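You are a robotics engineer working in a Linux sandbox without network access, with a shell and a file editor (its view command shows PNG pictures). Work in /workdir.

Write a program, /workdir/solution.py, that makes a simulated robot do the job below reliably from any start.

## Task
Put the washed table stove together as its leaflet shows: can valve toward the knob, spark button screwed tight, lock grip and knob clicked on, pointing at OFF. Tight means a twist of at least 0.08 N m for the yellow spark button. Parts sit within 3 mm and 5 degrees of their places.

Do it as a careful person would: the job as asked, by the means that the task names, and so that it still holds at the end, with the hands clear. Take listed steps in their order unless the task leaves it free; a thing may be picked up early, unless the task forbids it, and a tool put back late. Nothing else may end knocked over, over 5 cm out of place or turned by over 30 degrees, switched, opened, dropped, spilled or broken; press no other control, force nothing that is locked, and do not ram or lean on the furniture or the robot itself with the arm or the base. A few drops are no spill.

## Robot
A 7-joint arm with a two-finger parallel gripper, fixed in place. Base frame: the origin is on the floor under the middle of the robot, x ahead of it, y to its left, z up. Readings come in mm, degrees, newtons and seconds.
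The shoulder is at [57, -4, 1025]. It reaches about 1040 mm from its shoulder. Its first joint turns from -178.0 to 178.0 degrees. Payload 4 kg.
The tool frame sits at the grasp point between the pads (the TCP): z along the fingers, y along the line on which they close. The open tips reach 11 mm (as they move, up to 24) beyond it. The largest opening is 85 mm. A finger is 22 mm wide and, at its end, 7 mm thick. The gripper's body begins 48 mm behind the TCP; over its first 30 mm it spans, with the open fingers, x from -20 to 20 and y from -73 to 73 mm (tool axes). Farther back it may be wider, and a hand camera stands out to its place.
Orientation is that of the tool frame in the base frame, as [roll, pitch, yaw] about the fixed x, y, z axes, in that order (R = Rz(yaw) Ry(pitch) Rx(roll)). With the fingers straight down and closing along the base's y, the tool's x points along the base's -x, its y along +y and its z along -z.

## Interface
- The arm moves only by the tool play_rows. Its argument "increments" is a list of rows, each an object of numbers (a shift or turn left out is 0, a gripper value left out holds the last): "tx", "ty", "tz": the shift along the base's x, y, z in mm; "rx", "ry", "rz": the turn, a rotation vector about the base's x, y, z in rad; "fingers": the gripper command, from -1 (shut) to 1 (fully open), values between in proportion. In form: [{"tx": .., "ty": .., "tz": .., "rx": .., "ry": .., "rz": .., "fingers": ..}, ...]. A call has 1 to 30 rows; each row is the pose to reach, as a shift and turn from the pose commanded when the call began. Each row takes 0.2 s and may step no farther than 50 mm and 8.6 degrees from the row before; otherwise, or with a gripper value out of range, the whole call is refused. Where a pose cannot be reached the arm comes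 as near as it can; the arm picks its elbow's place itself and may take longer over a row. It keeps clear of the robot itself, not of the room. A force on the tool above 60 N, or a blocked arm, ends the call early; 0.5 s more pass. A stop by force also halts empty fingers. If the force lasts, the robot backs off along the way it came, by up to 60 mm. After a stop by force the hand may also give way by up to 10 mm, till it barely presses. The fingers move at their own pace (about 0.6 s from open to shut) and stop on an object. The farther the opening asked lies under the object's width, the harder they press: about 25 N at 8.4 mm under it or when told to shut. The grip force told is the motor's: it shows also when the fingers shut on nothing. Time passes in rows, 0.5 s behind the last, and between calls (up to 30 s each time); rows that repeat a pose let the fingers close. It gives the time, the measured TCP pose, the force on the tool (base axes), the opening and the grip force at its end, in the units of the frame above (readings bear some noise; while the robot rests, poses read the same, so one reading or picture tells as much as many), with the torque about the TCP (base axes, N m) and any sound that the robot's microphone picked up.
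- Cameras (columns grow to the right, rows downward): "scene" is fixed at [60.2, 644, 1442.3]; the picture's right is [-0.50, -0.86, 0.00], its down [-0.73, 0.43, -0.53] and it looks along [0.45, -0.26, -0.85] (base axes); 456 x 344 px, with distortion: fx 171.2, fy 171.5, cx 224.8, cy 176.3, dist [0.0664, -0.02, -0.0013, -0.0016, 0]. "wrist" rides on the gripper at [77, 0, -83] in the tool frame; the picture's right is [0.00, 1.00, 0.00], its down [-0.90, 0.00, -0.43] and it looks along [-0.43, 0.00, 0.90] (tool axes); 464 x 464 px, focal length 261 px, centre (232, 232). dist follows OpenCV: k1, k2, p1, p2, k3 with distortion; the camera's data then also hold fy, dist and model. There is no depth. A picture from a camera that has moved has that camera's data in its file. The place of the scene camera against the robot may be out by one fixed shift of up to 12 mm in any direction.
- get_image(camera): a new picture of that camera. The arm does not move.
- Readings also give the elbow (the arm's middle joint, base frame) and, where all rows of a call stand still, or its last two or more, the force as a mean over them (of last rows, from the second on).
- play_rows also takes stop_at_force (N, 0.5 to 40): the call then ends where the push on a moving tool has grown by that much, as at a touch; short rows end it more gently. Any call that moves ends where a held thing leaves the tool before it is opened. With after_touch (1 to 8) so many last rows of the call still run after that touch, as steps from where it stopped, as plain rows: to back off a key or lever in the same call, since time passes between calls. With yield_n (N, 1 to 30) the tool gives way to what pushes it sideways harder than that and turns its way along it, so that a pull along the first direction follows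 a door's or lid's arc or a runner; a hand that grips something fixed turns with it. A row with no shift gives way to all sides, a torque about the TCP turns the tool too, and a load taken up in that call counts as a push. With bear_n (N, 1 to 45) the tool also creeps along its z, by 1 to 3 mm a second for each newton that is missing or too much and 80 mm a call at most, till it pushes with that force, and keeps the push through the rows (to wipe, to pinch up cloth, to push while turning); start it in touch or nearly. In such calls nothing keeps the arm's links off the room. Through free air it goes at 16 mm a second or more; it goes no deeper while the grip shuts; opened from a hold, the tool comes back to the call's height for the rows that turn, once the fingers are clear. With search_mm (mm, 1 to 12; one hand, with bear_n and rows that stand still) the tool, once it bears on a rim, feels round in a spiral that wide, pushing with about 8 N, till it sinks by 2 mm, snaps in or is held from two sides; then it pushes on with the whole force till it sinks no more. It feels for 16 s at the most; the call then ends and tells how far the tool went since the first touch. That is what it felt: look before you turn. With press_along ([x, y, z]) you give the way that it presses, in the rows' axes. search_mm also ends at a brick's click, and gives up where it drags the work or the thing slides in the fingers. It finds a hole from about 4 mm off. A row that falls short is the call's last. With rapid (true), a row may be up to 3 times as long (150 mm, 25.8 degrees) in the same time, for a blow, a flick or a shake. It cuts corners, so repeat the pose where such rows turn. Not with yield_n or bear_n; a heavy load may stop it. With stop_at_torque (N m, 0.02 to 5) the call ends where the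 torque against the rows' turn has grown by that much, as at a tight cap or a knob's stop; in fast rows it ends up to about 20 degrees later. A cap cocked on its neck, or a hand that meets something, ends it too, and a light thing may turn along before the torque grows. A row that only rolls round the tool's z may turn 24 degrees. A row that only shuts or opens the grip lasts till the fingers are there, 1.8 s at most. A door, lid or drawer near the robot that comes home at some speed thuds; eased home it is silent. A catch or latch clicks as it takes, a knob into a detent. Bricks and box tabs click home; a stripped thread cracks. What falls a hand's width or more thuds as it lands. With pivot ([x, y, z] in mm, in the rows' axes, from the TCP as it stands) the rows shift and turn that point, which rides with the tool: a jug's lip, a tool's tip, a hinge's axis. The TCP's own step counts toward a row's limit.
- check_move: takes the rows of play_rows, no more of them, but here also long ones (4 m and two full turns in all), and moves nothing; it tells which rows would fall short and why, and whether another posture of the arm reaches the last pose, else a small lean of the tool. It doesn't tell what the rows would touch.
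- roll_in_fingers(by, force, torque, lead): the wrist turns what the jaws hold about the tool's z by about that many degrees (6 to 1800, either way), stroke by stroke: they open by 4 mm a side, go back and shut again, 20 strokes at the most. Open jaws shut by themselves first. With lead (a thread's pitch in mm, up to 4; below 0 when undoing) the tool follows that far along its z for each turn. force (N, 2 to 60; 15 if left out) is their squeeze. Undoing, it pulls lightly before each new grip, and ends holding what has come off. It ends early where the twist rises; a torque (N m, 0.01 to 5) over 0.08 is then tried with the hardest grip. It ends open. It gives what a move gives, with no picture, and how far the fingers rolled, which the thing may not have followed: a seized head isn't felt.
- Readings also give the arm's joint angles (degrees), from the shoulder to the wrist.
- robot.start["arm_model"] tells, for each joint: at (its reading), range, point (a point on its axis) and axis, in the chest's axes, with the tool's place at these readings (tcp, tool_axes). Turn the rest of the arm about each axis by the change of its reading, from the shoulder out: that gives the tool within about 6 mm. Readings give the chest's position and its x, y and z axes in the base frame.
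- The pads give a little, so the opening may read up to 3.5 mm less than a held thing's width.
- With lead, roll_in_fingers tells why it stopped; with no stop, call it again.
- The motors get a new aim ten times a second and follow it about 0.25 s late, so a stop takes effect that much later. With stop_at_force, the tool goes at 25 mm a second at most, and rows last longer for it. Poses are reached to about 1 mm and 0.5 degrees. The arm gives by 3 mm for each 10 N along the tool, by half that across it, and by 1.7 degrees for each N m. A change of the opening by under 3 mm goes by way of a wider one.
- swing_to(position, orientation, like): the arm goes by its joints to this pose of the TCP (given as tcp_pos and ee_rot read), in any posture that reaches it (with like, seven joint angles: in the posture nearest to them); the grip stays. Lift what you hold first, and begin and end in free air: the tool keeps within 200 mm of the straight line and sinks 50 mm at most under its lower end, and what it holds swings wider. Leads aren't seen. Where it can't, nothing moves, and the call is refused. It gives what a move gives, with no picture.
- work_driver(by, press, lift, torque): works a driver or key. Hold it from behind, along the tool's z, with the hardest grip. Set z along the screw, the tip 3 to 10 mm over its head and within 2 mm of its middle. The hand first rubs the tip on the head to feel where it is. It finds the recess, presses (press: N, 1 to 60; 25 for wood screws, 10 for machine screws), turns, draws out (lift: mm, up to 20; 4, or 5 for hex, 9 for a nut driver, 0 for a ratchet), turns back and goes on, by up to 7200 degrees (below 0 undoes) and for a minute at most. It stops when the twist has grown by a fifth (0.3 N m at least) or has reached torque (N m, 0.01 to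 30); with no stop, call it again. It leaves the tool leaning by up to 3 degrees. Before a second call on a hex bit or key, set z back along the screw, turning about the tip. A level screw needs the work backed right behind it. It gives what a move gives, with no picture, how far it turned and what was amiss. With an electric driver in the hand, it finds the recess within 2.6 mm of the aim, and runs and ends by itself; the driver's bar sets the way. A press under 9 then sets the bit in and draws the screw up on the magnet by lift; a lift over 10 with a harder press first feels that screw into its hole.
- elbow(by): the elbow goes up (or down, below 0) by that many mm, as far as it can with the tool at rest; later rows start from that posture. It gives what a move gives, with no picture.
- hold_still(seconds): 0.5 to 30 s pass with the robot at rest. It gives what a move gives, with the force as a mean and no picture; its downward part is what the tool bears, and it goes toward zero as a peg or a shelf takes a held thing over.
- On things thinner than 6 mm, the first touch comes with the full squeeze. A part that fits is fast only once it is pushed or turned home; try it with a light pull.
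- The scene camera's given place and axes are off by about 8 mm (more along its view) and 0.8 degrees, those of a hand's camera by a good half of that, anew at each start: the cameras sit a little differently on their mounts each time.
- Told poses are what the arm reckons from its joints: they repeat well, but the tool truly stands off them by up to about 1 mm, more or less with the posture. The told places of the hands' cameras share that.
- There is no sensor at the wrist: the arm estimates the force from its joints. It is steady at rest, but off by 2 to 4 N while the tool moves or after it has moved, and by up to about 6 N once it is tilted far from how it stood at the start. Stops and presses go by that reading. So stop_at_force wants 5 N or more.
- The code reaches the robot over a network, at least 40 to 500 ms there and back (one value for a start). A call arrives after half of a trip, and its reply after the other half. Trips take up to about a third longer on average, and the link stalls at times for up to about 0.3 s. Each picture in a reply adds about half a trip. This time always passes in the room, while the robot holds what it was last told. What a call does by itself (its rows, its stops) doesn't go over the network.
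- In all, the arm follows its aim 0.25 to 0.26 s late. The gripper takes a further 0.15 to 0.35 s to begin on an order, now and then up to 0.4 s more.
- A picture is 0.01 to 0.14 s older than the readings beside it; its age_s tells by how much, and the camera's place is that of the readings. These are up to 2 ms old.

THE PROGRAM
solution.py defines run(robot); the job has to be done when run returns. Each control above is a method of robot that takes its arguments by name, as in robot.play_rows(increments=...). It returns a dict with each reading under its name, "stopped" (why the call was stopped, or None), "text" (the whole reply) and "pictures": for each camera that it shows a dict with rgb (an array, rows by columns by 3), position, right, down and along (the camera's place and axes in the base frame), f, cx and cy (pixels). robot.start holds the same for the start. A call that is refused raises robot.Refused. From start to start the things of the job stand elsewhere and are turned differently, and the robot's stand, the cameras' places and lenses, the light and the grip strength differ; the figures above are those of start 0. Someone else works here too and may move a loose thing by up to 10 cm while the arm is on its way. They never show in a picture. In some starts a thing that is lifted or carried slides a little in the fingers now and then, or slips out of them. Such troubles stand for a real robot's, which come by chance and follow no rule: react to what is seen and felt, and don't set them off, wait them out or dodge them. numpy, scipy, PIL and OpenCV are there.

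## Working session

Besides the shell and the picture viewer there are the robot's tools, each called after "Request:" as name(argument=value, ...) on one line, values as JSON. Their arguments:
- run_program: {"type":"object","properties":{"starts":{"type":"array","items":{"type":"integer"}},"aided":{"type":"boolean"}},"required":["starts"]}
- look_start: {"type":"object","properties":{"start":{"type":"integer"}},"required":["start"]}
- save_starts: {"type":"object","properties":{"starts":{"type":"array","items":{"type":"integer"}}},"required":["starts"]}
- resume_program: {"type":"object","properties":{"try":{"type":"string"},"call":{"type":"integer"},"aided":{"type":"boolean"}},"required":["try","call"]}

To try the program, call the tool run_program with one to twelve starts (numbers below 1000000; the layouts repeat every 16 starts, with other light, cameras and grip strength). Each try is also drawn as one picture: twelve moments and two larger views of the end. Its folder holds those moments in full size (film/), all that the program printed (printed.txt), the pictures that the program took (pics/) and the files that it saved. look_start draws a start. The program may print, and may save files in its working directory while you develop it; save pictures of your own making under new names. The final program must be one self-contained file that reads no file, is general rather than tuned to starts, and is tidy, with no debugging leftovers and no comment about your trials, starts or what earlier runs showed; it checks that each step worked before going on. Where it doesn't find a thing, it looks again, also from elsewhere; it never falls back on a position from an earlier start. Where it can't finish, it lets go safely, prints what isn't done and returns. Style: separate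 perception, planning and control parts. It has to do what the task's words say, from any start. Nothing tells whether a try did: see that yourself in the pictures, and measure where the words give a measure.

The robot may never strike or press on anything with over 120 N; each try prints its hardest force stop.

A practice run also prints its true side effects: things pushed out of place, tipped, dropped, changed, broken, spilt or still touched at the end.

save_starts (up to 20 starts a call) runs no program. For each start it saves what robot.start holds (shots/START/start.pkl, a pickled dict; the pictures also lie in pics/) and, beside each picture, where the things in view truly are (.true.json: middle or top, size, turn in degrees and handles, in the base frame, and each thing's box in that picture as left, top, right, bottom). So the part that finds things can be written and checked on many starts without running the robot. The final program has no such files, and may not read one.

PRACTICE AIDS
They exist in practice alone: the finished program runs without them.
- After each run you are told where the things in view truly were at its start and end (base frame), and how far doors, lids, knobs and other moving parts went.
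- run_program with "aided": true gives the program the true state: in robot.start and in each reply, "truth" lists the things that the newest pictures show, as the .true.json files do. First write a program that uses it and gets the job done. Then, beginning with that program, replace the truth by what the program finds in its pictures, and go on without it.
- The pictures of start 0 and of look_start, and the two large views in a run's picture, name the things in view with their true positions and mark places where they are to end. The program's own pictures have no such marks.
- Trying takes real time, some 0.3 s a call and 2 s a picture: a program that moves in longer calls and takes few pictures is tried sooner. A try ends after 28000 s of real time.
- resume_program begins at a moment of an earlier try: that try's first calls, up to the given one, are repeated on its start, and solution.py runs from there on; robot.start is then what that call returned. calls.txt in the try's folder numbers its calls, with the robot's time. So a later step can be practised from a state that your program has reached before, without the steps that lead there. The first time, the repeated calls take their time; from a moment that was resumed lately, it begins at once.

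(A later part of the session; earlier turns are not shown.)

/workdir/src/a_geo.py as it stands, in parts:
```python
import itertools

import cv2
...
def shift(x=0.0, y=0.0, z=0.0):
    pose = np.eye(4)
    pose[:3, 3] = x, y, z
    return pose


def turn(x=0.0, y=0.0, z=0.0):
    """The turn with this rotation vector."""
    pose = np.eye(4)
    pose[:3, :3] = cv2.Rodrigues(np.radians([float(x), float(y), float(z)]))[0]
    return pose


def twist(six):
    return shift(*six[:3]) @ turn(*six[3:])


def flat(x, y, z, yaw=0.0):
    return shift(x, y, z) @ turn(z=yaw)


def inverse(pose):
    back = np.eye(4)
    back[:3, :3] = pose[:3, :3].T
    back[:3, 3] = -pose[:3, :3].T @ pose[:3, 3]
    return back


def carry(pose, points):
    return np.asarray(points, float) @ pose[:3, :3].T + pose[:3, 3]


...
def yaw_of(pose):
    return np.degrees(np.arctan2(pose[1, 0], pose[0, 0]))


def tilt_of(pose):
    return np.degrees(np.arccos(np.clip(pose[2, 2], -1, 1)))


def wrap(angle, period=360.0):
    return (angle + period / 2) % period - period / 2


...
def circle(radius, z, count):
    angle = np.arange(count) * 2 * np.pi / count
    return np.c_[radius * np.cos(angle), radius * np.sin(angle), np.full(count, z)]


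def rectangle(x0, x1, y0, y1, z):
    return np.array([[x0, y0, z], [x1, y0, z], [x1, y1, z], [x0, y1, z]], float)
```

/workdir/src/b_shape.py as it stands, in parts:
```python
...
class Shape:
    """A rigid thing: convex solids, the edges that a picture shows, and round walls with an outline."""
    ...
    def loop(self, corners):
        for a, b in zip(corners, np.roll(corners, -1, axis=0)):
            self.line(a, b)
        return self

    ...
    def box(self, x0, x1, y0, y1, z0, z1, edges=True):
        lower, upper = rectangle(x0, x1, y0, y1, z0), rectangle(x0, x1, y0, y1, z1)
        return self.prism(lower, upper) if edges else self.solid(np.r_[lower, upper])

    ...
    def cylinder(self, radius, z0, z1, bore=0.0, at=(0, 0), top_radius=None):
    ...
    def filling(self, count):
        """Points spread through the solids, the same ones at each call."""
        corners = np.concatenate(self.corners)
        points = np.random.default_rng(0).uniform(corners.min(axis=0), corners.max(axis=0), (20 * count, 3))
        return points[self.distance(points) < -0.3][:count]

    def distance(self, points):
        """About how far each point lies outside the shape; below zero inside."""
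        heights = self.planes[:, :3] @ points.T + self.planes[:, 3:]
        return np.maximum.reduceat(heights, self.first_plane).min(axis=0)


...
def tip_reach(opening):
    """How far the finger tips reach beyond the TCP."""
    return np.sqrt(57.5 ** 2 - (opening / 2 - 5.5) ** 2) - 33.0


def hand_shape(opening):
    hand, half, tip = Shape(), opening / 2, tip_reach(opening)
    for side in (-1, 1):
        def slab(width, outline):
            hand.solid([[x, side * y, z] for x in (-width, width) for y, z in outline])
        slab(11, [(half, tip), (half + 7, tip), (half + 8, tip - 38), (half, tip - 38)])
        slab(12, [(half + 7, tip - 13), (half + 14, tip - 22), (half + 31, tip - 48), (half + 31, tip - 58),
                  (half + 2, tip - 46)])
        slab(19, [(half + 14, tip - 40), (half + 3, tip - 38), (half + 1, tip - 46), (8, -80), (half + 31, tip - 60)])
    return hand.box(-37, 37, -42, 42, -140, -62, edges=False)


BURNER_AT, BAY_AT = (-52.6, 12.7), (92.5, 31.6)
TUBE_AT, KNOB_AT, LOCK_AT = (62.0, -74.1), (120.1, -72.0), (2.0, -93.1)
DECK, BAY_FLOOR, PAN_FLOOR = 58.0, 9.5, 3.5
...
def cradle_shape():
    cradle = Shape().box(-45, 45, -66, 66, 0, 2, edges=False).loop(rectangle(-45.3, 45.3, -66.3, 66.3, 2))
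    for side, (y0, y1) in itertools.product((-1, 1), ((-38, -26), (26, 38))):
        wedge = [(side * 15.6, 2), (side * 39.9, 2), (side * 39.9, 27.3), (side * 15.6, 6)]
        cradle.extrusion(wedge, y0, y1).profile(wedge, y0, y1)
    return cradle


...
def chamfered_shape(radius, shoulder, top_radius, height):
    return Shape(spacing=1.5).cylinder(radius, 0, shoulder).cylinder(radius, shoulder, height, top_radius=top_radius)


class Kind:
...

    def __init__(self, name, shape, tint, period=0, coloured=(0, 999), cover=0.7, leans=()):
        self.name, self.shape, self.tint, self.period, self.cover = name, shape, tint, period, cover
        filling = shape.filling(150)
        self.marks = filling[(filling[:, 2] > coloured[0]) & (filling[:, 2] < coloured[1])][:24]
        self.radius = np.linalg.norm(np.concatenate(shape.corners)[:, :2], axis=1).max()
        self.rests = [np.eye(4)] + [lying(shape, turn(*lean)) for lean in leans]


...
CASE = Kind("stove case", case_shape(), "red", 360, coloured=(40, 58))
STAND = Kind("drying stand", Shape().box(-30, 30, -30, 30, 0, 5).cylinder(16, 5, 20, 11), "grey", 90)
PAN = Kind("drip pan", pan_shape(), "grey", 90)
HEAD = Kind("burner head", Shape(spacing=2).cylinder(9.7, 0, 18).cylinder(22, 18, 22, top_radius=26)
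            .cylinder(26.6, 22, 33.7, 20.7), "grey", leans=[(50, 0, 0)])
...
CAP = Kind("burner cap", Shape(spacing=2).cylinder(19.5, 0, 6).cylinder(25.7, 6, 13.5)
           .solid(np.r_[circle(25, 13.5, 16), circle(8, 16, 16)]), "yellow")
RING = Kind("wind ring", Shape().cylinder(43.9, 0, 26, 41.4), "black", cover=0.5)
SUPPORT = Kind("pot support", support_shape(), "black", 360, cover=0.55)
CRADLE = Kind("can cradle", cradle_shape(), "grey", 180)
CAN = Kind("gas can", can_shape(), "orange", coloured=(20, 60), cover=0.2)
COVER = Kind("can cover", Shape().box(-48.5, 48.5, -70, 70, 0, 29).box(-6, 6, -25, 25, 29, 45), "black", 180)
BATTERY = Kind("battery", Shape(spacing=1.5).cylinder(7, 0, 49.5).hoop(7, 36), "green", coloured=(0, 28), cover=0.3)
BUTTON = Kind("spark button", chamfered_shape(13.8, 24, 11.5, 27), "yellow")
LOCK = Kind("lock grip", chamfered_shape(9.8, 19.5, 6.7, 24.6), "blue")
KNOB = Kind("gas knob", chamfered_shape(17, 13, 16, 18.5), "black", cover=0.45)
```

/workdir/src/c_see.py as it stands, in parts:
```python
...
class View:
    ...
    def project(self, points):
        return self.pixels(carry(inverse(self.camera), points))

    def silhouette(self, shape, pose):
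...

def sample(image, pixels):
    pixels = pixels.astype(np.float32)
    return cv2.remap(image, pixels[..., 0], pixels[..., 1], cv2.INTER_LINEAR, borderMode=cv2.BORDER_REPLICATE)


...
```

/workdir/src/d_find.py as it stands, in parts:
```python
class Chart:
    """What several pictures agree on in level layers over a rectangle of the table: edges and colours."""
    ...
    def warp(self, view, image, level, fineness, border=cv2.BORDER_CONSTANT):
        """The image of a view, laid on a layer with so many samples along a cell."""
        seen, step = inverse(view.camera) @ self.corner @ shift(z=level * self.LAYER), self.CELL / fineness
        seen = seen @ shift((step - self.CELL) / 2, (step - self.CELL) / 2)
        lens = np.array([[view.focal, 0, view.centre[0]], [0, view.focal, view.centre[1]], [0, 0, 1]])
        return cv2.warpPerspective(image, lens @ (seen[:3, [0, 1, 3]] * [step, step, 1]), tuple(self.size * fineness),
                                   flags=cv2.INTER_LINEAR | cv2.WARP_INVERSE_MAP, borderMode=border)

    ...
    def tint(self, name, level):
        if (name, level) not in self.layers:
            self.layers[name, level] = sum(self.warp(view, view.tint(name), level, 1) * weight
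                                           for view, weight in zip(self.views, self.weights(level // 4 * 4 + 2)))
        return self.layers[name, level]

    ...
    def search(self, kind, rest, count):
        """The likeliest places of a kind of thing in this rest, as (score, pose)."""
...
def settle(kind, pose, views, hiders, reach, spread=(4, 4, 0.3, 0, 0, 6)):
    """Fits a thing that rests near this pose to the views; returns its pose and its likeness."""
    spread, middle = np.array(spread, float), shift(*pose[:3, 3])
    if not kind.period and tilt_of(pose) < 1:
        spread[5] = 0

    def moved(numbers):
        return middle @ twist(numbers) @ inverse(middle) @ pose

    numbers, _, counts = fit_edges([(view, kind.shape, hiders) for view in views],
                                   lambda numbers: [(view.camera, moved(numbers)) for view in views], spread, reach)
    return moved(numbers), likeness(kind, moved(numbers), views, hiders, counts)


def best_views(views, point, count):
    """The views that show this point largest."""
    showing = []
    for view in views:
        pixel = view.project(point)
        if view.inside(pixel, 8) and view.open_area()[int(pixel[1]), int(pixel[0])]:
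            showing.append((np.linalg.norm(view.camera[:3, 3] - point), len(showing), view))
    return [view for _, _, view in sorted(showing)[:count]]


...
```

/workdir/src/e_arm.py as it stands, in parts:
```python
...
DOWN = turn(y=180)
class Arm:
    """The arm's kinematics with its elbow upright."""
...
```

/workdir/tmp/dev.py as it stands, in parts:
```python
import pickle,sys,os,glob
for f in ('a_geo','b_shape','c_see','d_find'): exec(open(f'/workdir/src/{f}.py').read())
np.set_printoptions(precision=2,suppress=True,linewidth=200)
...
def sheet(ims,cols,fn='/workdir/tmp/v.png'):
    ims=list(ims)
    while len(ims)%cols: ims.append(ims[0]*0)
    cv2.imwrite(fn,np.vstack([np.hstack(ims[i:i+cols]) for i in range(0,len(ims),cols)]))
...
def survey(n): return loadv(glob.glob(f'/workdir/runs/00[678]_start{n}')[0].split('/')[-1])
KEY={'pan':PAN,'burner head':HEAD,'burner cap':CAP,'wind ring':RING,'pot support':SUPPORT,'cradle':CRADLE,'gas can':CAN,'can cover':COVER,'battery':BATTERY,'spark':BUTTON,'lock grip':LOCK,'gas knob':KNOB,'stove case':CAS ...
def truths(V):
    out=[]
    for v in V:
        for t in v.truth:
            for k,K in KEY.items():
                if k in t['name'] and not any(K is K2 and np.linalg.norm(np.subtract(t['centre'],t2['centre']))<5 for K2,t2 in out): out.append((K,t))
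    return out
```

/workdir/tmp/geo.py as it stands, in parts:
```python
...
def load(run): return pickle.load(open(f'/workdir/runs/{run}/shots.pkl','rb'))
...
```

View /workdir/tmp/v.png

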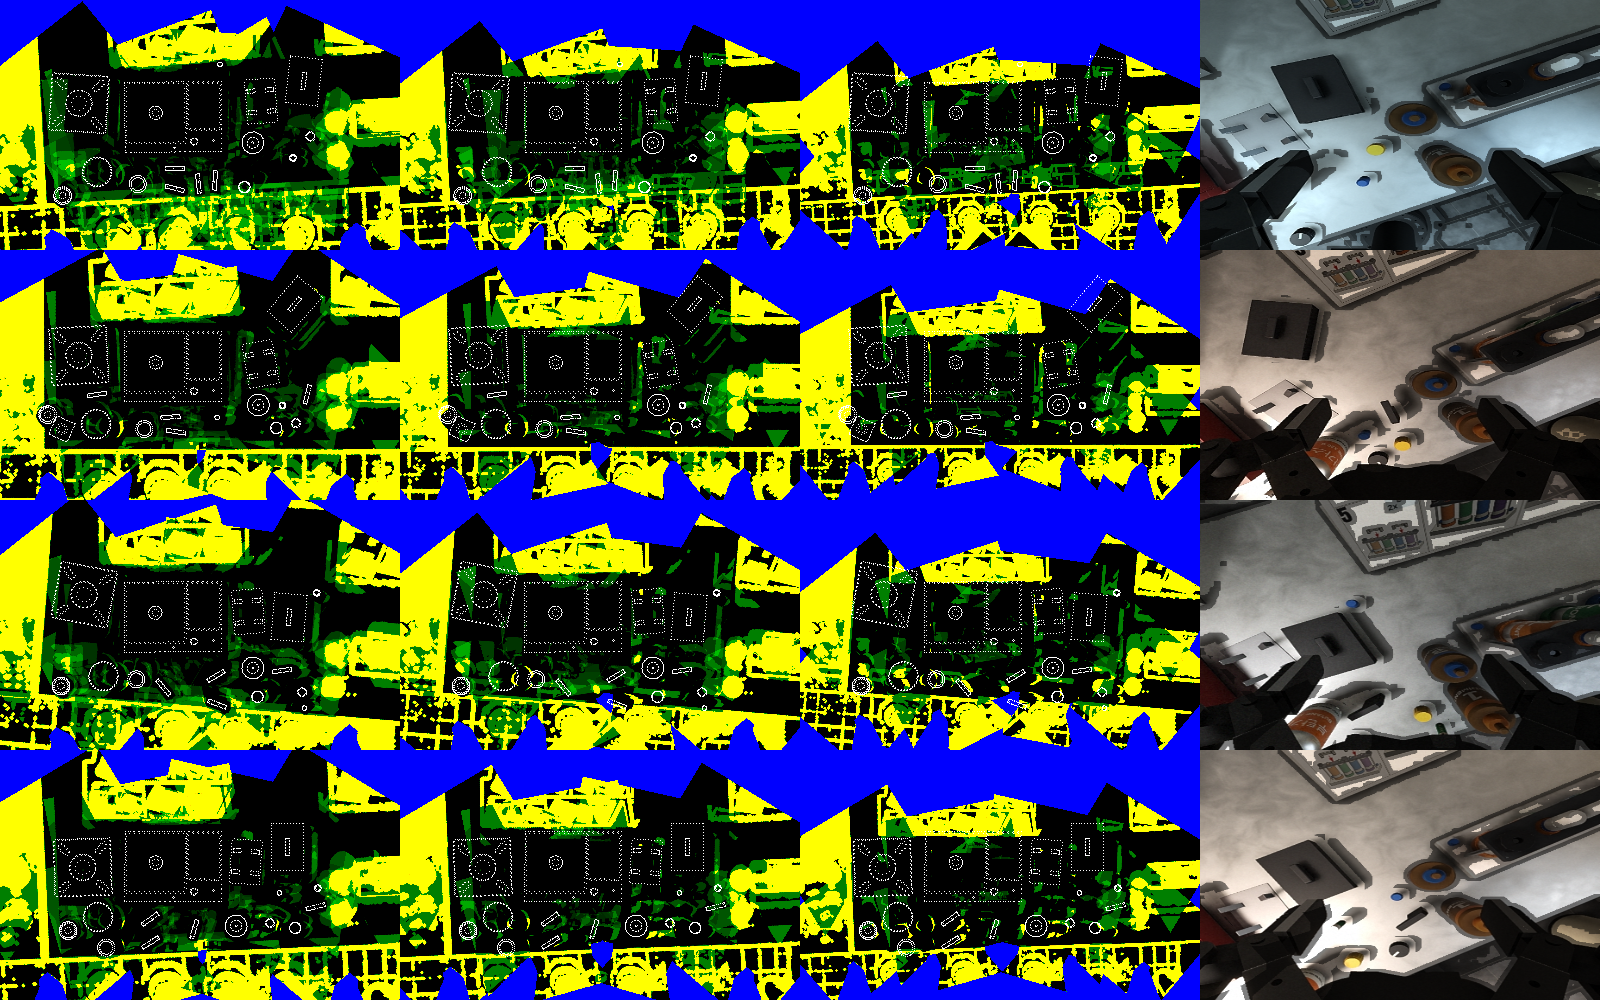

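```bash
cd /workdir && python3 - <<'E'
s=open('src/a_geo.py').read()
s=s.replace("import itertools\n","import functools\nimport heapq\nimport itertools\nfrom collections import namedtuple\n")
open('src/a_geo.py','w').write(s)

s=open('src/b_shape.py').read()
s=s.replace('''    def distance(self, points):''','''    def skin(self, spacing):
        """Points on the faces of the solids."""
        points = []
        for corners in self.corners:
            for a, b, c in corners[ConvexHull(corners).simplices]:
                count = int(max(np.linalg.norm(b - a), np.linalg.norm(c - a), np.linalg.norm(c - b)) / spacing) + 1
                u, v = np.nonzero(np.tri(count + 1)[::-1])
                points.append(a + np.outer(u, b - a) / count + np.outer(v, c - a) / count)
        points = np.concatenate(self.corners + points)
        first = np.unique(np.rint(points / (0.7 * spacing)), axis=0, return_index=True)[1]
        return points[np.union1d(first, np.arange(sum(map(len, self.corners))))]

    def distance(self, points):''')
s=s.replace('''def hand_shape(opening):
    hand, half''','''def hand_shape(opening):
    """The fingers and the gripper's body, in the tool frame."""
    hand, half''')
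s=s.replace('''BURNER_AT, BAY_AT =''','''@functools.lru_cache(maxsize=None)
def hand_bulk(opening):
    """The hand with its camera and the wrist, and points on its surface."""
    hand = hand_shape(opening)
    points = hand.skin(9.0)
    rest = Shape().box(30, 102, -28, 28, -125, -68, edges=False).cylinder(46, -290, -140)
    for corners in rest.corners:
        hand.solid(corners)
    return hand, np.r_[points, rest.skin(20.0)]


BURNER_AT, BAY_AT =''')
s=s.replace('''        self.rests = [np.eye(4)]''','''        self.corners = np.concatenate(shape.corners)
        self.middle = (self.corners.min(axis=0) + self.corners.max(axis=0)) / 2
        self.radius = np.linalg.norm(self.corners - self.middle, axis=1).max()
        self.rests = [np.eye(4)]''').replace('''        self.radius = np.linalg.norm(np.concatenate(shape.corners)[:, :2], axis=1).max()
''','')
s=s.replace('''chamfered_shape(17, 13, 16, 18.5), "black", cover=0.45)''','''chamfered_shape(17, 13, 16, 18.5).loop(rectangle(1, 15, -1.7, 1.7, 18.8)), "black", 360, cover=0.45)''')
s+='''LOOSE = {PAN: 1, HEAD: 1, CAP: 1, RING: 1, SUPPORT: 4, CRADLE: 1, CAN: 1, COVER: 1, BATTERY: 1, BUTTON: 1, LOCK: 1,
         KNOB: 1, STAND: 1}
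'''
open('src/b_shape.py','w').write(s)

s=open('src/d_find.py').read()
s=s.replace('''    spread, middle = np.array(spread, float), shift(*pose[:3, 3])
    if not kind.period and tilt_of(pose) < 1:
        spread[5] = 0

    def moved(numbers):
        return middle @ twist(numbers) @ inverse(middle) @ pose

''','''    spread, middle = np.array(spread, float), shift(*carry(pose, kind.middle))
    if not kind.period and tilt_of(pose) < 10:
        spread[5] = 0

    def moved(numbers):
        return middle @ twist(numbers) @ inverse(middle) @ pose

''')
s=s.replace('''def best_views(views''','''def pointed(pose, views):
    """The pose of the knob, turned so that its x lies along the white pointer."""
    spokes = np.stack([circle(radius, 18.5, 120) for radius in (6, 8, 10, 12, 14)])
    light = sum(sample(view.colour.min(axis=2), view.project(carry(pose, spokes))).mean(axis=0) for view in views)
    ridge = light - np.maximum(np.roll(light, 9), np.roll(light, -9))
    return pose @ turn(z=3.0 * ndimage.uniform_filter1d(ridge, 5, mode="wrap").argmax())


def best_views(views''')
s+='''

class Thing:
    def __init__(self, kind, pose):
        self.kind, self.pose, self.fitted = kind, pose, False

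    @property
    def middle(self):
        return carry(self.pose, self.kind.middle)


class World:
    """Where the stove and the parts are, and what else stands on the table."""
    SLICE = 45.0

    def __init__(self, mount, case):
        self.mount, self.case, self.things = mount, Thing(CASE, case), []
        self.case.fitted, self.table = True, case[2, 3]
        self.corner, self.room = np.eye(4), None

    def adopt(self, view):
        view.camera = view.told @ self.mount
        return view

    def all_but(self, *things):
        return [thing for thing in [self.case] + self.things if thing not in things]

    def hiders(self, point, *without):
        return [(thing.kind.shape, thing.pose) for thing in self.all_but(*without)
                if np.linalg.norm((thing.middle - point)[:2]) < thing.kind.radius + 170]

    def on_table(self, x, y, yaw=0.0):
        return flat(x, y, self.table, yaw)

    def place(self, thing, pose):
        """Notes the new pose of a thing; what is fitted to the case goes with the case."""
        riders = [other for other in self.things if other.fitted] if thing is self.case else []
        for rider in riders:
            rider.pose = pose @ inverse(thing.pose) @ rider.pose
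        thing.pose = pose

    def taken(self, kind, pose, *without):
        """Whether another thing is already where this one would be."""
        inner = carry(pose, kind.filling)
        return any((shape.distance(carry(inverse(place), inner)) < 1.0).mean() > 0.15
                   for shape, place in self.hiders(carry(pose, kind.middle), *without))

    def candidates(self, kind, chart, rests, count, *without):
        """Places where the chart and its views bear out this kind of thing, as (merit, pose)."""
        found = sorted((pair for rest in rests for pair in chart.search(kind, rest, count)), key=lambda pair: -pair[0])
        for score, pose in found[:2 * count]:
            views = best_views(chart.views, carry(pose, kind.middle), 4)
            if score > 0.12 and views and not self.taken(kind, pose, *without):
                hiders = self.hiders(pose[:3, 3], *without)
                if kind is KNOB and tilt_of(pose) < 10:
                    pose = pointed(settle(kind, pose, views, hiders, 3)[0], views)
                pose, like = settle(kind, pose, views, hiders, 3)
                if like > 0.45 and score * like > kind.merit:
                    yield score * like, pose

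    def missing(self):
        return [kind for kind, count in LOOSE.items() if sum(thing.kind is kind for thing in self.things) < count]

    def take_stock(self, views):
        """Finds the things that are still missing, the clearest first."""
        chart = Chart(views, self.case.pose @ shift(50, -50), 640, 360)
        found = [(merit, kind, pose) for kind in self.missing()
                 for merit, pose in self.candidates(kind, chart, kind.rests, LOOSE[kind] + 3)]
        for _, kind, pose in sorted(found, key=lambda entry: -entry[0]):
            if kind in self.missing() and not self.taken(kind, pose):
                self.things.append(Thing(kind, pose))

    def refit(self, thing, views, reach=8, spread=(4, 4, 0.5, 0, 0, 4), extra=()):
        """Follows a thing that is about where it was; returns whether the views show it there."""
        hiders = self.hiders(thing.middle, thing, *extra) + [(other.kind.shape, other.pose) for other in extra]
        pose, like = settle(thing.kind, thing.pose, views, hiders, reach, spread)
        if like > 0.5:
            self.place(thing, pose)
        return like > 0.5

    def recover(self, thing, views, near, span):
        """Searches the table round a point for a thing that has moved; returns whether it is found."""
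        riders = [other for other in self.things if other.fitted] if thing is self.case else []
        chart = Chart(views, self.on_table(*near[:2]), span + thing.kind.radius, span + thing.kind.radius)
        found = list(self.candidates(thing.kind, chart, thing.kind.rests, 4, thing, *riders))
        if found:
            self.place(thing, max(found, key=lambda pair: pair[0])[1])
        return bool(found)

    def map_obstacles(self, views):
        """Marks, slice by slice above the table, what no view shows as bare table or as a known thing."""
        chart = Chart(views, self.case.pose @ shift(50, -50), 700, 450)
        bare = [view.bare() for view in views]
        known = [np.maximum(mask, cv2.dilate(np.float32(np.max([view.silhouette(thing.kind.shape, thing.pose)
                 for thing in self.all_but()], axis=0)), np.ones((15, 15)))) for view, mask in zip(views, bare)]

        def share(masks, height):
            level = int(height / chart.LAYER)
            weights = chart.weights(level)
            seen = sum(weights)
            return sum(chart.warp(view, mask, level, 1) * weight
                       for view, mask, weight in zip(views, masks, weights)) / (seen + 1e-6), seen > 0.2

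        labels = ndimage.label(ndimage.binary_opening(share(known, 0)[0] > 0.5, iterations=3))[0]
        large = np.flatnonzero(np.bincount(labels.ravel())[1:] * chart.CELL ** 2 > 250 ** 2) + 1
        filled = np.zeros(labels.shape, np.uint8)
        if len(large):
            cv2.fillConvexPoly(filled, cv2.convexHull(np.argwhere(np.isin(labels, large))[:, ::-1].astype(np.int32)), 1)
        filled, slices = filled > 0, []
        for height in self.SLICE * np.arange(1, 4):
            free, seen = share(known, height)
            filled = filled & (free < 0.25) & (seen | bool(slices))
            solid = ndimage.binary_opening(ndimage.binary_closing(filled, iterations=2), iterations=4)
            solid[0, 0] = True
            slices.append((ndimage.distance_transform_edt(~solid) - ndimage.distance_transform_edt(solid)) * chart.CELL)
        self.corner, self.room = chart.corner, np.array(slices)

    def room_for(self, points):
        """How far the points keep from the obstacles; below zero if they reach into one."""
        x, y, z = carry(inverse(self.corner), points).T
        index = np.array([z / self.SLICE - 1, y / Chart.CELL, x / Chart.CELL]).astype(int)
        index = np.clip(index, 0, np.array(self.room.shape)[:, None] - 1)
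        return np.maximum(self.room[tuple(index)], z - 200).min()
'''
open('src/d_find.py','w').write(s)

s=open('src/b_shape.py').read()
s=s.replace("cover=0.7, leans=()):","cover=0.7, merit=0.2, leans=()):")
s=s.replace("        filling = shape.filling(150)\n","        self.merit, self.filling = merit, (filling := shape.filling(150))\n")
s=s.replace('cradle_shape(), "grey", 180)','cradle_shape(), "grey", 180, merit=0.13)').replace('coloured=(0, 28), cover=0.3)','coloured=(0, 28), cover=0.3, merit=0.09)').replace('coloured=(20, 60), cover=0.2)','coloured=(20, 60), cover=0.2, merit=0.15)')
open('src/b_shape.py','w').write(s)

s=open('src/c_see.py').read()
s=s.replace('''

def sample(image, pixels):''','''
    def bare(self):
        """The pixels that are pale and smooth like a bare table."""
        self.tint("grey")
        _, saturation, value = self.cache["hsv"]
        value = cv2.GaussianBlur(value, (0, 0), 1.0)
        smooth = cv2.morphologyEx(value, cv2.MORPH_GRADIENT, np.ones((3, 3))) < 9 + 0.04 * value
        return cv2.erode(np.float32(smooth & (saturation < 0.45) & (value > 55)), np.ones((7, 7)))


def sample(image, pixels):''')
open('src/c_see.py','w').write(s)
E
cd tmp && cat > t5.py <<'E'
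from dev import *
import time
ims=[];out={}
for n in range(16):
    V=survey(n); T=truths(V); W=World(*pickle.load(open('calib.pkl','rb'))[n]); t0=time.time()
    V=[W.adopt(v) for v in V]; W.take_stock(V); t1=time.time(); W.map_obstacles(V)
    msg=[]
    for K,t in T:
        if K is CASE: continue
        c=[th for th in W.things if th.kind is K and np.linalg.norm(th.middle-t['centre'])<3]
        if not c: msg.append(('MISS',K.name,[th.middle-t['centre'] for th in W.things if th.kind is K]))
        elif K is KNOB: msg.append(round(wrap(yaw_of(c[0].pose)-t['yaw']),1))
    print(n,[k.name for k in W.missing()],msg,round(t1-t0,1),round(time.time()-t1,1))
    im=np.dstack([(W.room[k]<0)*255 for k in range(3)]).astype(np.uint8)
    for th in W.all_but():
        for q in carry(inverse(W.corner)@th.pose,th.kind.shape.points)[::2]: cv2.circle(im,(int(q[0]/3),int(q[1]/3)),0,(0,255,0))
    ims.append(im[::-1]); out[n]=(W.mount,W.case.pose,[(th.kind.name,th.pose) for th in W.things],W.corner,W.room)
pickle.dump(out,open('worlds.pkl','wb'))
sheet(ims,4)
E
python3 t5.py
```

```text
0 [] [np.float64(-89.8)] 3.6 0.1
1 [] [np.float64(-90.4)] 3.6 0.1
2 [] [np.float64(-90.6)] 3.5 0.1
3 [] [np.float64(-89.7)] 3.6 0.1
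4 ['drying stand'] [np.float64(-89.8)] 3.7 0.1
5 [] [np.float64(-90.8)] 3.6 0.1
6 [] [np.float64(-89.2)] 3.8 0.1
7 ['drying stand'] [np.float64(-90.4), ('MISS', 'drying stand', [])] 3.4 0.1
8 [] [np.float64(-89.8)] 3.5 0.1
9 [] [np.float64(-90.5)] 3.4 0.1
10 ['drying stand'] [np.float64(-89.7)] 3.5 0.1
11 [] [np.float64(-89.8)] 3.4 0.1
12 ['can cover', 'drying stand'] [('MISS', 'can cover', []), np.float64(-88.6)] 3.6 0.1
13 [] [np.float64(-90.8)] 3.7 0.1
14 [] [np.float64(-91.2)] 3.8 0.1
15 [] [np.float64(-89.8)] 3.6 0.1
```

View /workdir/tmp/v.png

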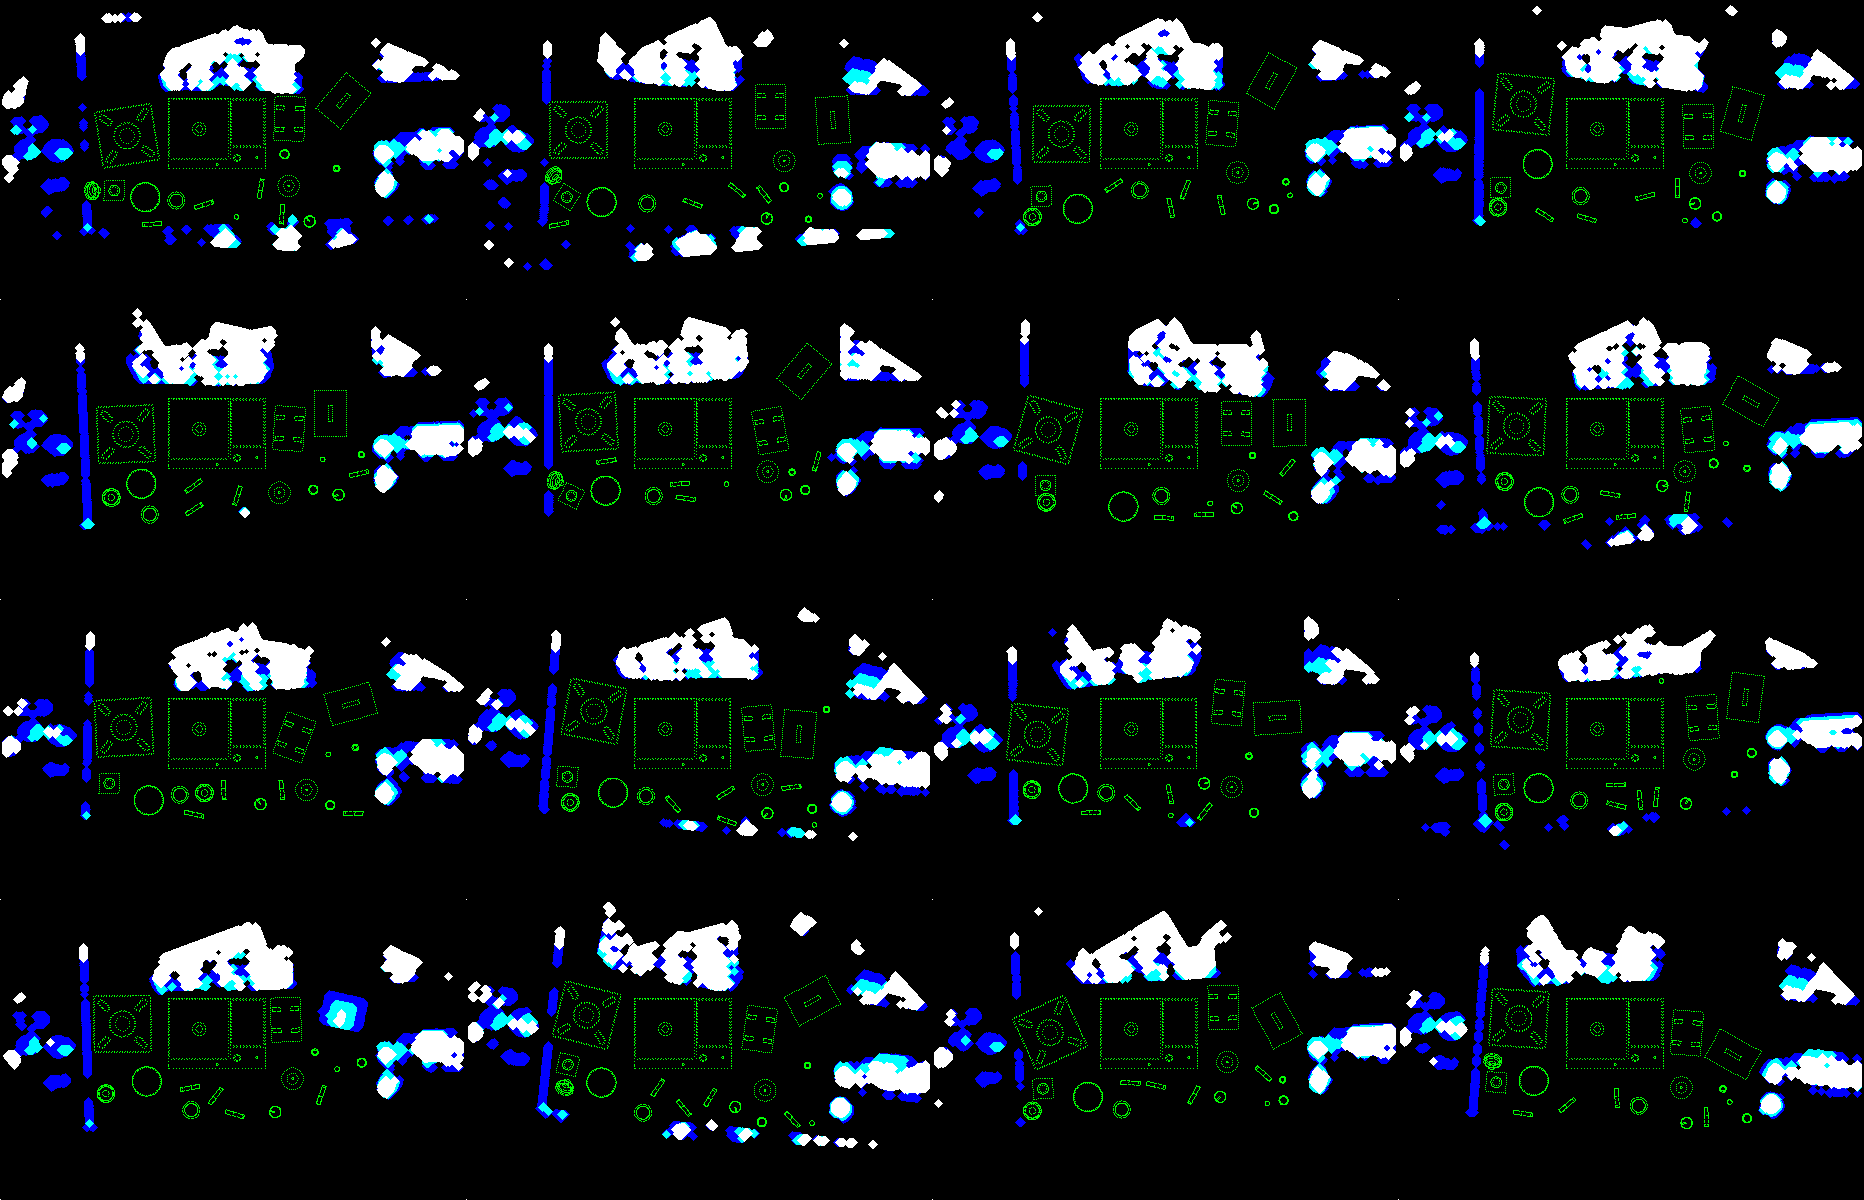

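```bash
cd /workdir && python3 - <<'E'
s=open('src/b_shape.py').read()
s=s.replace('''.box(-6, 6, -25, 25, 29, 45), "black", 180)''','''.box(-6, 6, -25, 25, 29, 45), "black", 180,
             merit=0.15)''')
open('src/b_shape.py','w').write(s)
s=open('src/d_find.py').read()
s=s.replace("if like > 0.45 and score","if like > 0.42 and score")
open('src/d_find.py','w').write(s)
E
cat > src/f_plan.py <<'E'


Grip = namedtuple("Grip", "tool touch width wide loose cost")
Grip.__doc__ = """The tool and the middle of its touch in the part's frame, the part's width there, the openings for
coming to the part and for leaving it, and how poor a grip it is."""
Seat = namedtuple("Seat", "host pose entry drops")
Seat.__doc__ = """A part's pose in the frame of the thing that bears it, how far it sinks into that place, and the heights
from which it may be let go where the fingers cannot follow it."""
Plan = namedtuple("Plan", "cost grip seat drop")


def pinches(point, headings, tilts, width, cost=0.0, wide=None, corner=0.0):
    """Grips whose finger tips reach a point of the part. At heading 0 they close along the part's y.

    A tilted tip brings its lower corner to the point, if that is to lie so far off the tip's middle.
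    """
    for heading, flip, tilt in itertools.product(headings, (0, 180), tilts):
        tips = flat(*point, heading + flip) @ DOWN @ turn(y=tilt) @ shift(x=corner * np.clip(tilt / 20, -1, 1))
        yield Grip(tips @ shift(z=-tip_reach(width)), np.add(point, (0, 0, 5)), width, wide or min(width + 18, 85),
                   min(width + 5, 85), cost + (tilt / 40) ** 2)


def spread_of(most, step=5):
    return range(-most, most + 1, step)


def grips_for(kind):
    all_round = range(0, 180, 15)
    if kind is PAN:
        yield from pinches((0, 0, PAN_FLOOR + 1.2), all_round, spread_of(45), 79, corner=-8)
    elif kind is HEAD:
        yield from pinches((0, 0, 19), range(0, 180, 10), spread_of(65), 53.5)
    elif kind is CAP:
        yield from pinches((0, 0, 7.5), all_round, spread_of(35), 51.5, corner=-8)
    elif kind is RING:
        for heading in range(0, 360, 15):
            for height, cost in ((15, 0.0), (18, 0.6)):
                point = carry(turn(z=heading), (0, 42, height))
                yield from pinches(point, [heading], spread_of(30), 4, cost, wide=22)
    elif kind is SUPPORT:
        yield from pinches((11, 0, 28), [0], spread_of(50), 11.5)
    elif kind is CRADLE:
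        for side, (height, cost) in itertools.product((-1, 1), ((8, 0.0), (12, 0.5))):
            yield from pinches((side * 28, 0, height), [0], spread_of(30), 76, cost)
            for end in (-32, 32):
                yield from pinches((side * 28, end, height), [0], spread_of(30), 12, cost + 0.5)
    elif kind is CAN:
        for heading, lean, height in itertools.product(range(0, 360, 15), (50, 55, 60, 65, 70), (70, 80)):
            for flip in (0, 180):
                tips = flat(0, 0, height, heading) @ DOWN @ turn(y=lean) @ turn(z=flip) @ shift(z=7)
                yield Grip(tips @ shift(z=-tip_reach(65)), np.array([0, 0, height]), 65, 85, 70, 0.03 * (height - 70))
    elif kind is COVER:
        yield from pinches((0, 0, 31), [90], spread_of(50), 12, corner=-10)
        yield from pinches((0, 0, 32), [0], spread_of(50), 50, 0.7, corner=-6)
    elif kind is BATTERY:
        yield from pinches((0, 0, 40), all_round, spread_of(40), 14, corner=-6)
    elif kind is BUTTON:
        yield from pinches((0, 0, 13), all_round, [0], 27.6)
    elif kind is LOCK:
        yield from pinches((0, 0, 8), all_round, spread_of(30), 19.6, corner=-6)
    elif kind is KNOB:
        yield from pinches((0, 0, 4), all_round, spread_of(30), 34, corner=-6)


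def seats_for(kind, world):
    """The places where the leaflet has this kind of part, in all the turns that are as good as each other."""
    def host(wanted):
        return next(thing for thing in world.things if thing.kind is wanted)

    case, any_way = world.case, [turn(z=yaw) for yaw in range(0, 360, 15)]
    if kind is PAN:
        return [Seat(case, flat(*BURNER_AT, DECK, yaw), 16, (0,)) for yaw in (0, 90, 180, 270)]
    if kind is HEAD:
        return [Seat(case, shift(*BURNER_AT, DECK) @ way, 16, (0,)) for way in any_way]
    if kind is CAP:
        return [Seat(host(HEAD), shift(z=28) @ way, 6, (0,)) for way in any_way]
    if kind is RING:
        return [Seat(host(PAN), shift(z=PAN_FLOOR) @ way, 6, (0, 2, 4)) for way in any_way]
    if kind is SUPPORT:
        return [Seat(host(PAN), turn(z=yaw) @ shift(66.8, 0, PAN_FLOOR), 12, (0,)) for yaw in (45, 135, 225, 315)]
    if kind is CRADLE:
        return [Seat(case, flat(*BAY_AT, BAY_FLOOR, yaw), 55, (0, 4, 8, 12)) for yaw in (0, 180)]
    if kind is CAN:
        lying_in_bay = shift(*BAY_AT, 45.1) @ turn(x=90) @ shift(z=-64.8)
        return [Seat(case, lying_in_bay @ way, 52, (0, 4, 7, 10)) for way in any_way]
    if kind is COVER:
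        return [Seat(case, flat(*BAY_AT, DECK, yaw), 20, (0,)) for yaw in (0, 180)]
    if kind is BATTERY:
        return [Seat(case, shift(*TUBE_AT, 20) @ way, 48, (11, 13, 15)) for way in any_way]
    if kind is BUTTON:
        return [Seat(case, shift(*TUBE_AT, 60) @ way, 12, (0,)) for way in any_way]
    if kind is LOCK:
        return [Seat(case, shift(*LOCK_AT, 59) @ way, 13, (0,)) for way in any_way]
    return [Seat(case, flat(*KNOB_AT, 59, -90), 13, (0,))]


def seated(seat, drop=0.0):
    """The pose of a part in its seat, or so far above it."""
    return shift(z=drop) @ seat.host.pose @ seat.pose


class Planner:
    """Chooses grips and ways that the arm can reach and that keep clear of everything on the table."""

    def __init__(self, arm, world):
        self.arm, self.world = arm, world

    @staticmethod
    def apart(shape, points, pose, things):
        """How far a shape, with these points on it, keeps from the things."""
        least, placed = 50.0, carry(pose, points)
        for thing in things:
            near = placed[np.linalg.norm(placed - thing.middle, axis=1) < thing.kind.radius + least]
            if len(near):
                least = min(least, thing.kind.shape.distance(carry(inverse(thing.pose), near)).min(),
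                            shape.distance(carry(inverse(pose) @ thing.pose, thing.kind.shape.points)).min())
        return least

    def clearance(self, tool, opening, things):
        return self.apart(*hand_bulk(round(opening)), tool, things)

    @staticmethod
    def risk(clearance, least, ample):
        return np.inf if clearance < least else 3 * max(0.0, (ample - clearance) / (ample - least)) ** 2

    def strain(self, tool, rise):
        return max(self.arm.strain(tool), self.arm.strain(shift(z=rise) @ tool))

    def pick_risk(self, thing, grip):
        tool, world = thing.pose @ grip.tool, self.world
        if carry(tool, hand_bulk(round(grip.width))[1])[:, 2].min() < world.table + 1.0:
            return np.inf
        room = world.room_for(carry(tool, hand_bulk(round(grip.wide))[1]))
        return (self.risk(self.clearance(tool, grip.wide, [thing]), 0.2, 1.0) + 0.15 * max(0.0, 15 - room)
                + self.risk(self.clearance(tool, grip.wide, world.all_but(thing)), 1.0, 8.0))

    def place_risk(self, thing, grip, tool):
        others = self.world.all_but(thing)
        least = min(self.clearance(tool, opening, others) for opening in (grip.width, grip.loose))
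        return self.risk(least, 0.0, 4.0) if thing.kind is not CAP else self.risk(least, -1.0, 0.0)

    def choose(self, thing, seats):
        """The cheapest way to grip a thing and bring it to one of the seats, or None. Dear checks come last."""
        def picked(plan):
            yield plan._replace(cost=plan.cost + self.pick_risk(thing, plan.grip))

        def reached(plan):
            for seat in seats:
                tool = seated(seat) @ plan.grip.tool
                if tool[2, 2] < -0.4:
                    strain = self.strain(tool, seat.entry + 20)
                    yield from (Plan(plan.cost + strain + 0.08 * drop, plan.grip, seat, drop) for drop in seat.drops)

        def placed(plan):
            tool = seated(plan.seat, plan.drop) @ plan.grip.tool
            yield plan._replace(cost=plan.cost + self.place_risk(thing, plan.grip, tool))

        stages, order = (picked, reached, placed), itertools.count()
        heap = [(grip.cost + self.strain(tool, 50), next(order), 0, grip) for grip in grips_for(thing.kind)
                for tool in [thing.pose @ grip.tool] if tool[2, 2] < -0.3]
        heap = sorted((cost, k, 0, Plan(cost, grip, None, 0)) for cost, k, _, grip in heap if cost < np.inf)
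        while heap:
            _, _, stage, plan = heapq.heappop(heap)
            if stage == len(stages):
                return plan
            for better in stages[stage](plan):
                if better.cost < np.inf:
                    heapq.heappush(heap, (better.cost, next(order), stage + 1, better))
        return None
E
cd tmp && sed -i "s/('a_geo','b_shape','c_see','d_find')/('a_geo','b_shape','c_see','d_find','e_arm','f_plan')/" dev.py && python3 t5.py >/dev/null && cat >> dev.py <<'E'
KINDS={k.name:k for k in KEY.values()}
def world_of(n):
    m,c,th,corner,room=pickle.load(open('/workdir/tmp/worlds.pkl','rb'))[n]
    W=World(m,c); W.things=[Thing(KINDS[k],p) for k,p in th]; W.corner,W.room=corner,room
    return W,Planner(Arm(pickle.load(open(f'/workdir/shots/{n}/start.pkl','rb'))),W)
E
cat > t6.py <<'E'
from dev import *
import time
for k in (PAN,CAP,COVER):
    for g in list(grips_for(k))[:60:9]: print(k.name,round(tilt_of(g.tool@DOWN)),carry(g.tool,hand_bulk(round(g.width))[1])[:,2].min().round(1),end='; ')
    print()
for n in map(int,sys.argv[1:]):
    W,P=world_of(n); msg=[]; t0=time.time()
    for K in (PAN,HEAD,CAP,RING,SUPPORT,SUPPORT,SUPPORT,SUPPORT,CRADLE,CAN,COVER,BATTERY,BUTTON,LOCK,KNOB):
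        th=[t for t in W.things if t.kind is K and not t.fitted][0]; seats=[s for s in seats_for(K,W) if not W.taken(K,seated(s),th) or K is not SUPPORT]
        t1=time.time(); p=P.choose(th,seats)
        if p is None: msg.append(f'{K.name.split()[-1]}:NONE'); th.pose=seated(seats[0])
        else:
            msg.append(f'{K.name.split()[-1][:4]}:{p.cost:.1f}/{tilt_of(th.pose@p.grip.tool@DOWN):.0f}'+(f'd{p.drop}' if p.drop else '')+(f'w{p.grip.width}' if K in(CRADLE,COVER) else '')+(f'[{time.time()-t1:.0f}s]' if time.time()-t1>2 else '')); th.pose=seated(p.seat)
        th.fitted=True
    print(n,*msg,round(time.time()-t0),flush=True)
E
python3 t6.py $(seq 0 15)
```

```text
drip pan 45 -15.5; drip pan 0 4.7; drip pan 45 -8.7; drip pan 5 3.6; drip pan 40 -7.5; drip pan 10 2.1; drip pan 35 -6.2; 
burner cap 35 -3.3; burner cap 10 5.0; burner cap 20 1.1; burner cap 25 -0.4; burner cap 5 6.5; burner cap 35 -3.3; burner cap 10 5.0; 
can cover 50 4.7; can cover 5 29.8; can cover 40 17.5; can cover 20 23.8; can cover 25 22.1; can cover 35 22.2; can cover 10 29.6; 
0 pan:NONE head:5.6/15 cap:0.1/10 ring:2.9/5d2[133s] supp:0.0/5 supp:1.4/15 support:NONE supp:2.6/20 crad:1.4/5d8w12 can:1.7/70d10[12s] cover:NONE batt:1.1/10d13 butt:0.0/0 grip:0.0/5[6s] knob:4.2/5 156
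Still running in the background as job /tmp/bash_jobs.1000/77d68e4496ca (pid 2335).
```

```bash
cd /workdir; J=/tmp/bash_jobs.1000/77d68e4496ca; cat $J/stdout | tail -20; cat $J/stderr | tail; [ -f $J/rc ] || kill -- -$(cat $J/pid); ls src
```

```text
drip pan 45 -15.5; drip pan 0 4.7; drip pan 45 -8.7; drip pan 5 3.6; drip pan 40 -7.5; drip pan 10 2.1; drip pan 35 -6.2; 
burner cap 35 -3.3; burner cap 10 5.0; burner cap 20 1.1; burner cap 25 -0.4; burner cap 5 6.5; burner cap 35 -3.3; burner cap 10 5.0; 
can cover 50 4.7; can cover 5 29.8; can cover 40 17.5; can cover 20 23.8; can cover 25 22.1; can cover 35 22.2; can cover 10 29.6; 
0 pan:NONE head:5.6/15 cap:0.1/10 ring:2.9/5d2[133s] supp:0.0/5 supp:1.4/15 support:NONE supp:2.6/20 crad:1.4/5d8w12 can:1.7/70d10[12s] cover:NONE batt:1.1/10d13 butt:0.0/0 grip:0.0/5[6s] knob:4.2/5 156
1 pan:NONE head:7.4/29 cap:0.0/0[2s] ring:2.8/0d4[398s] supp:0.0/0 supp:0.0/0 supp:0.4/5 supp:2.6/10 crad:0.7/5d8w76 can:1.8/70d10[14s] cove:0.0/0w12 batt:1.1/10d13 butt:0.0/0[2s] grip:0.1/15 knob:0.4/10 420
a_geo.py
b_shape.py
c_see.py
d_find.py
e_arm.py
f_plan.py
g_hand.py
```

```bash
cd /workdir && python3 - <<'E'
s=open('src/f_plan.py').read()
s=s.replace("corner=-","corner=")
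a=s.index("        def reached(plan):"); b=s.index("        stages, order")
s=s[:a]+'''        def reached(plan):
            for seat in seats:
                tool = seated(seat) @ plan.grip.tool
                key = (plan.grip.width, *np.rint(tool[:3] * [20, 20, 20, 0.5] + 0.123).ravel())
                if tool[2, 2] < -0.4 and key not in tried:
                    tried.add(key)
                    strain = self.strain(tool, seat.entry + 20)
                    yield from (Plan(plan.cost + strain + 0.08 * drop, plan.grip, seat, drop) for drop in seat.drops)

        def placed(plan):
            tool = seated(plan.seat, plan.drop) @ plan.grip.tool
            yield plan._replace(cost=plan.cost + self.place_risk(thing, plan.grip, tool))

'''+s[b:]
s=s.replace("stages, order = (picked, reached, placed), itertools.count()","stages, order, tried = (picked, reached, placed), itertools.count(), set()")
open('src/f_plan.py','w').write(s)
E
cd tmp && export OMP_NUM_THREADS=1 OPENBLAS_NUM_THREADS=1 && (timeout 250 python3 t6.py $(seq 0 7) > o1.txt & timeout 250 python3 t6.py $(seq 8 15) > o2.txt; wait); cat o1.txt; tail -n +4 o2.txt
```

```text
drip pan 45 -4.2; drip pan 0 4.7; drip pan 45 2.6; drip pan 5 3.9; drip pan 40 2.8; drip pan 10 3.5; drip pan 35 3.0; 
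burner cap 35 5.9; burner cap 10 6.4; burner cap 20 6.6; burner cap 25 6.3; burner cap 5 6.8; burner cap 35 5.9; burner cap 10 6.4; 
can cover 50 20.0; can cover 5 30.3; can cover 40 30.4; can cover 20 30.7; can cover 25 30.6; can cover 35 29.1; can cover 10 30.6; 
0 pan:0.5/25 head:5.6/15 cap:0.1/10 ring:2.9/5d2[16s] supp:0.0/5 supp:1.4/15 support:NONE supp:2.6/20 crad:1.4/5d8w12 can:1.7/70d10[6s] cove:0.4/25w12 batt:1.1/10d13 butt:0.0/0 grip:0.0/5 knob:4.0/5 28
1 pan:0.5/25 head:7.3/29 cap:0.0/0 ring:2.8/0d4[28s] supp:0.0/0 supp:0.0/0 supp:0.4/5 supp:2.6/10 crad:0.7/5d8w76 can:1.8/70d10[6s] cove:0.0/0w12 batt:2.0/10d13[2s] butt:0.0/0 grip:0.2/20 knob:0.2/15 40
2 pan:0.2/15 head:0.1/10 cap:0.0/0 ring:2.8/30d4[30s] supp:0.0/5 supp:0.0/0 supp:0.0/5 supp:0.3/10 crad:0.7/5d8w76[2s] can:1.9/70d10[5s] cove:0.1/15w12 batt:1.0/0d11 butt:0.1/0 grip:0.0/5 knob:0.0/5 40
3 pan:1.1/35 head:0.3/20 cap:0.1/10 ring:2.7/30d4[19s] supp:0.0/0 supp:0.1/5 supp:0.4/25 supp:0.6/30 crad:1.3/5d8w12 can:1.6/70d10[6s] cove:0.3/20w12 batt:1.5/10d13 butt:0.0/0 grip:0.0/5 knob:0.6/25 30
4 pan:0.2/15 head:0.0/5 cap:0.0/5 ring:2.8/30d4[24s] supp:0.0/0 supp:0.0/0 supp:0.3/20 supp:1.2/20 crad:1.2/5d8w12 can:1.6/70d10[6s] cove:0.2/20w12 batt:1.0/0d11 butt:0.0/0 grip:0.1/10 knob:0.0/0 35
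5 pan:0.2/15 head:5.7/17 cap:0.0/5 ring:2.7/30d4[24s] supp:0.9/30 supp:0.0/0 support:NONE supp:0.1/15 crad:0.9/10d8w76 can:2.5/70d10[5s] cover:NONE batt:1.0/0d11 butt:0.0/0 grip:0.0/5 knob:0.0/0 35
6 pan:0.2/10 head:0.0/0 cap:0.0/5 ring:2.8/30d4[29s] supp:0.2/15 supp:0.0/5 supp:0.1/10 supp:0.8/0 crad:0.7/5d8w76 can:2.3/70d10[3s] cove:0.0/0w12 batt:1.1/5d13 butt:0.2/0 grip:0.0/5 knob:0.1/10 36
8 pan:0.0/5 head:0.0/5 cap:0.0/0 ring:2.8/30d4[40s] supp:3.4/40 supp:0.0/5 supp:0.0/5 supp:0.0/5 crad:0.7/5d8w76[2s] can:2.9/70d10[6s] cove:0.0/0w12 batt:1.0/0d11 butt:0.2/0 grip:0.0/5 knob:0.1/10 52
9 pan:0.3/20 head:0.0/0 cap:0.0/0 ring:2.8/30d4[30s] supp:2.9/10 supp:0.0/0 supp:0.8/5 supp:0.1/10 crad:0.7/5d8w76[2s] can:2.0/70d10[6s] cove:0.0/0w12 batt:3.4/25d15 butt:0.4/0 grip:0.1/10 knob:0.2/15 41
10 pan:0.0/0 head:0.0/0 cap:0.0/5 ring:2.8/0d2[35s] supp:0.0/5 supp:4.0/5 supp:0.0/5 supp:0.0/5 crad:0.7/5d8w76 can:3.6/70d10[6s] cove:0.0/0w12 batt:1.6/10d13 butt:0.0/0 grip:0.0/5 knob:0.1/5 48
11 pan:0.5/25 head:0.4/25 cap:0.0/5 ring:2.8/30d4[23s] supp:0.0/0 supp:0.1/15 supp:0.3/20 support:NONE crad:0.7/10d8w76 can:2.8/70d10[6s] cove:0.2/20w12 batt:5.6/20d15 butt:0.9/0 grip:0.0/5 knob:0.0/0 33
12 pan:0.5/25 head:0.0/5 cap:0.0/5 ring:2.8/0d2[22s] supp:0.0/0 supp:0.0/0 supp:0.2/15 supp:0.7/10 crad:0.7/5d8w76 can:1.7/70d10[5s] cove:0.8/10w50 batt:1.0/0d11 butt:1.0/0 grip:0.0/5 knob:0.0/5 31
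13 pan:0.9/30 head:2.2/23 cap:0.1/10 ring:2.8/30d4[14s] supp:0.0/5 supp:0.1/10 supp:1.3/25 supp:2.3/30 crad:1.7/5d8w12 can:1.9/70d10[5s] cove:2.5/35w12 batt:1.9/20d15 butt:3.5/0 grip:0.0/5 knob:0.0/0 23
```

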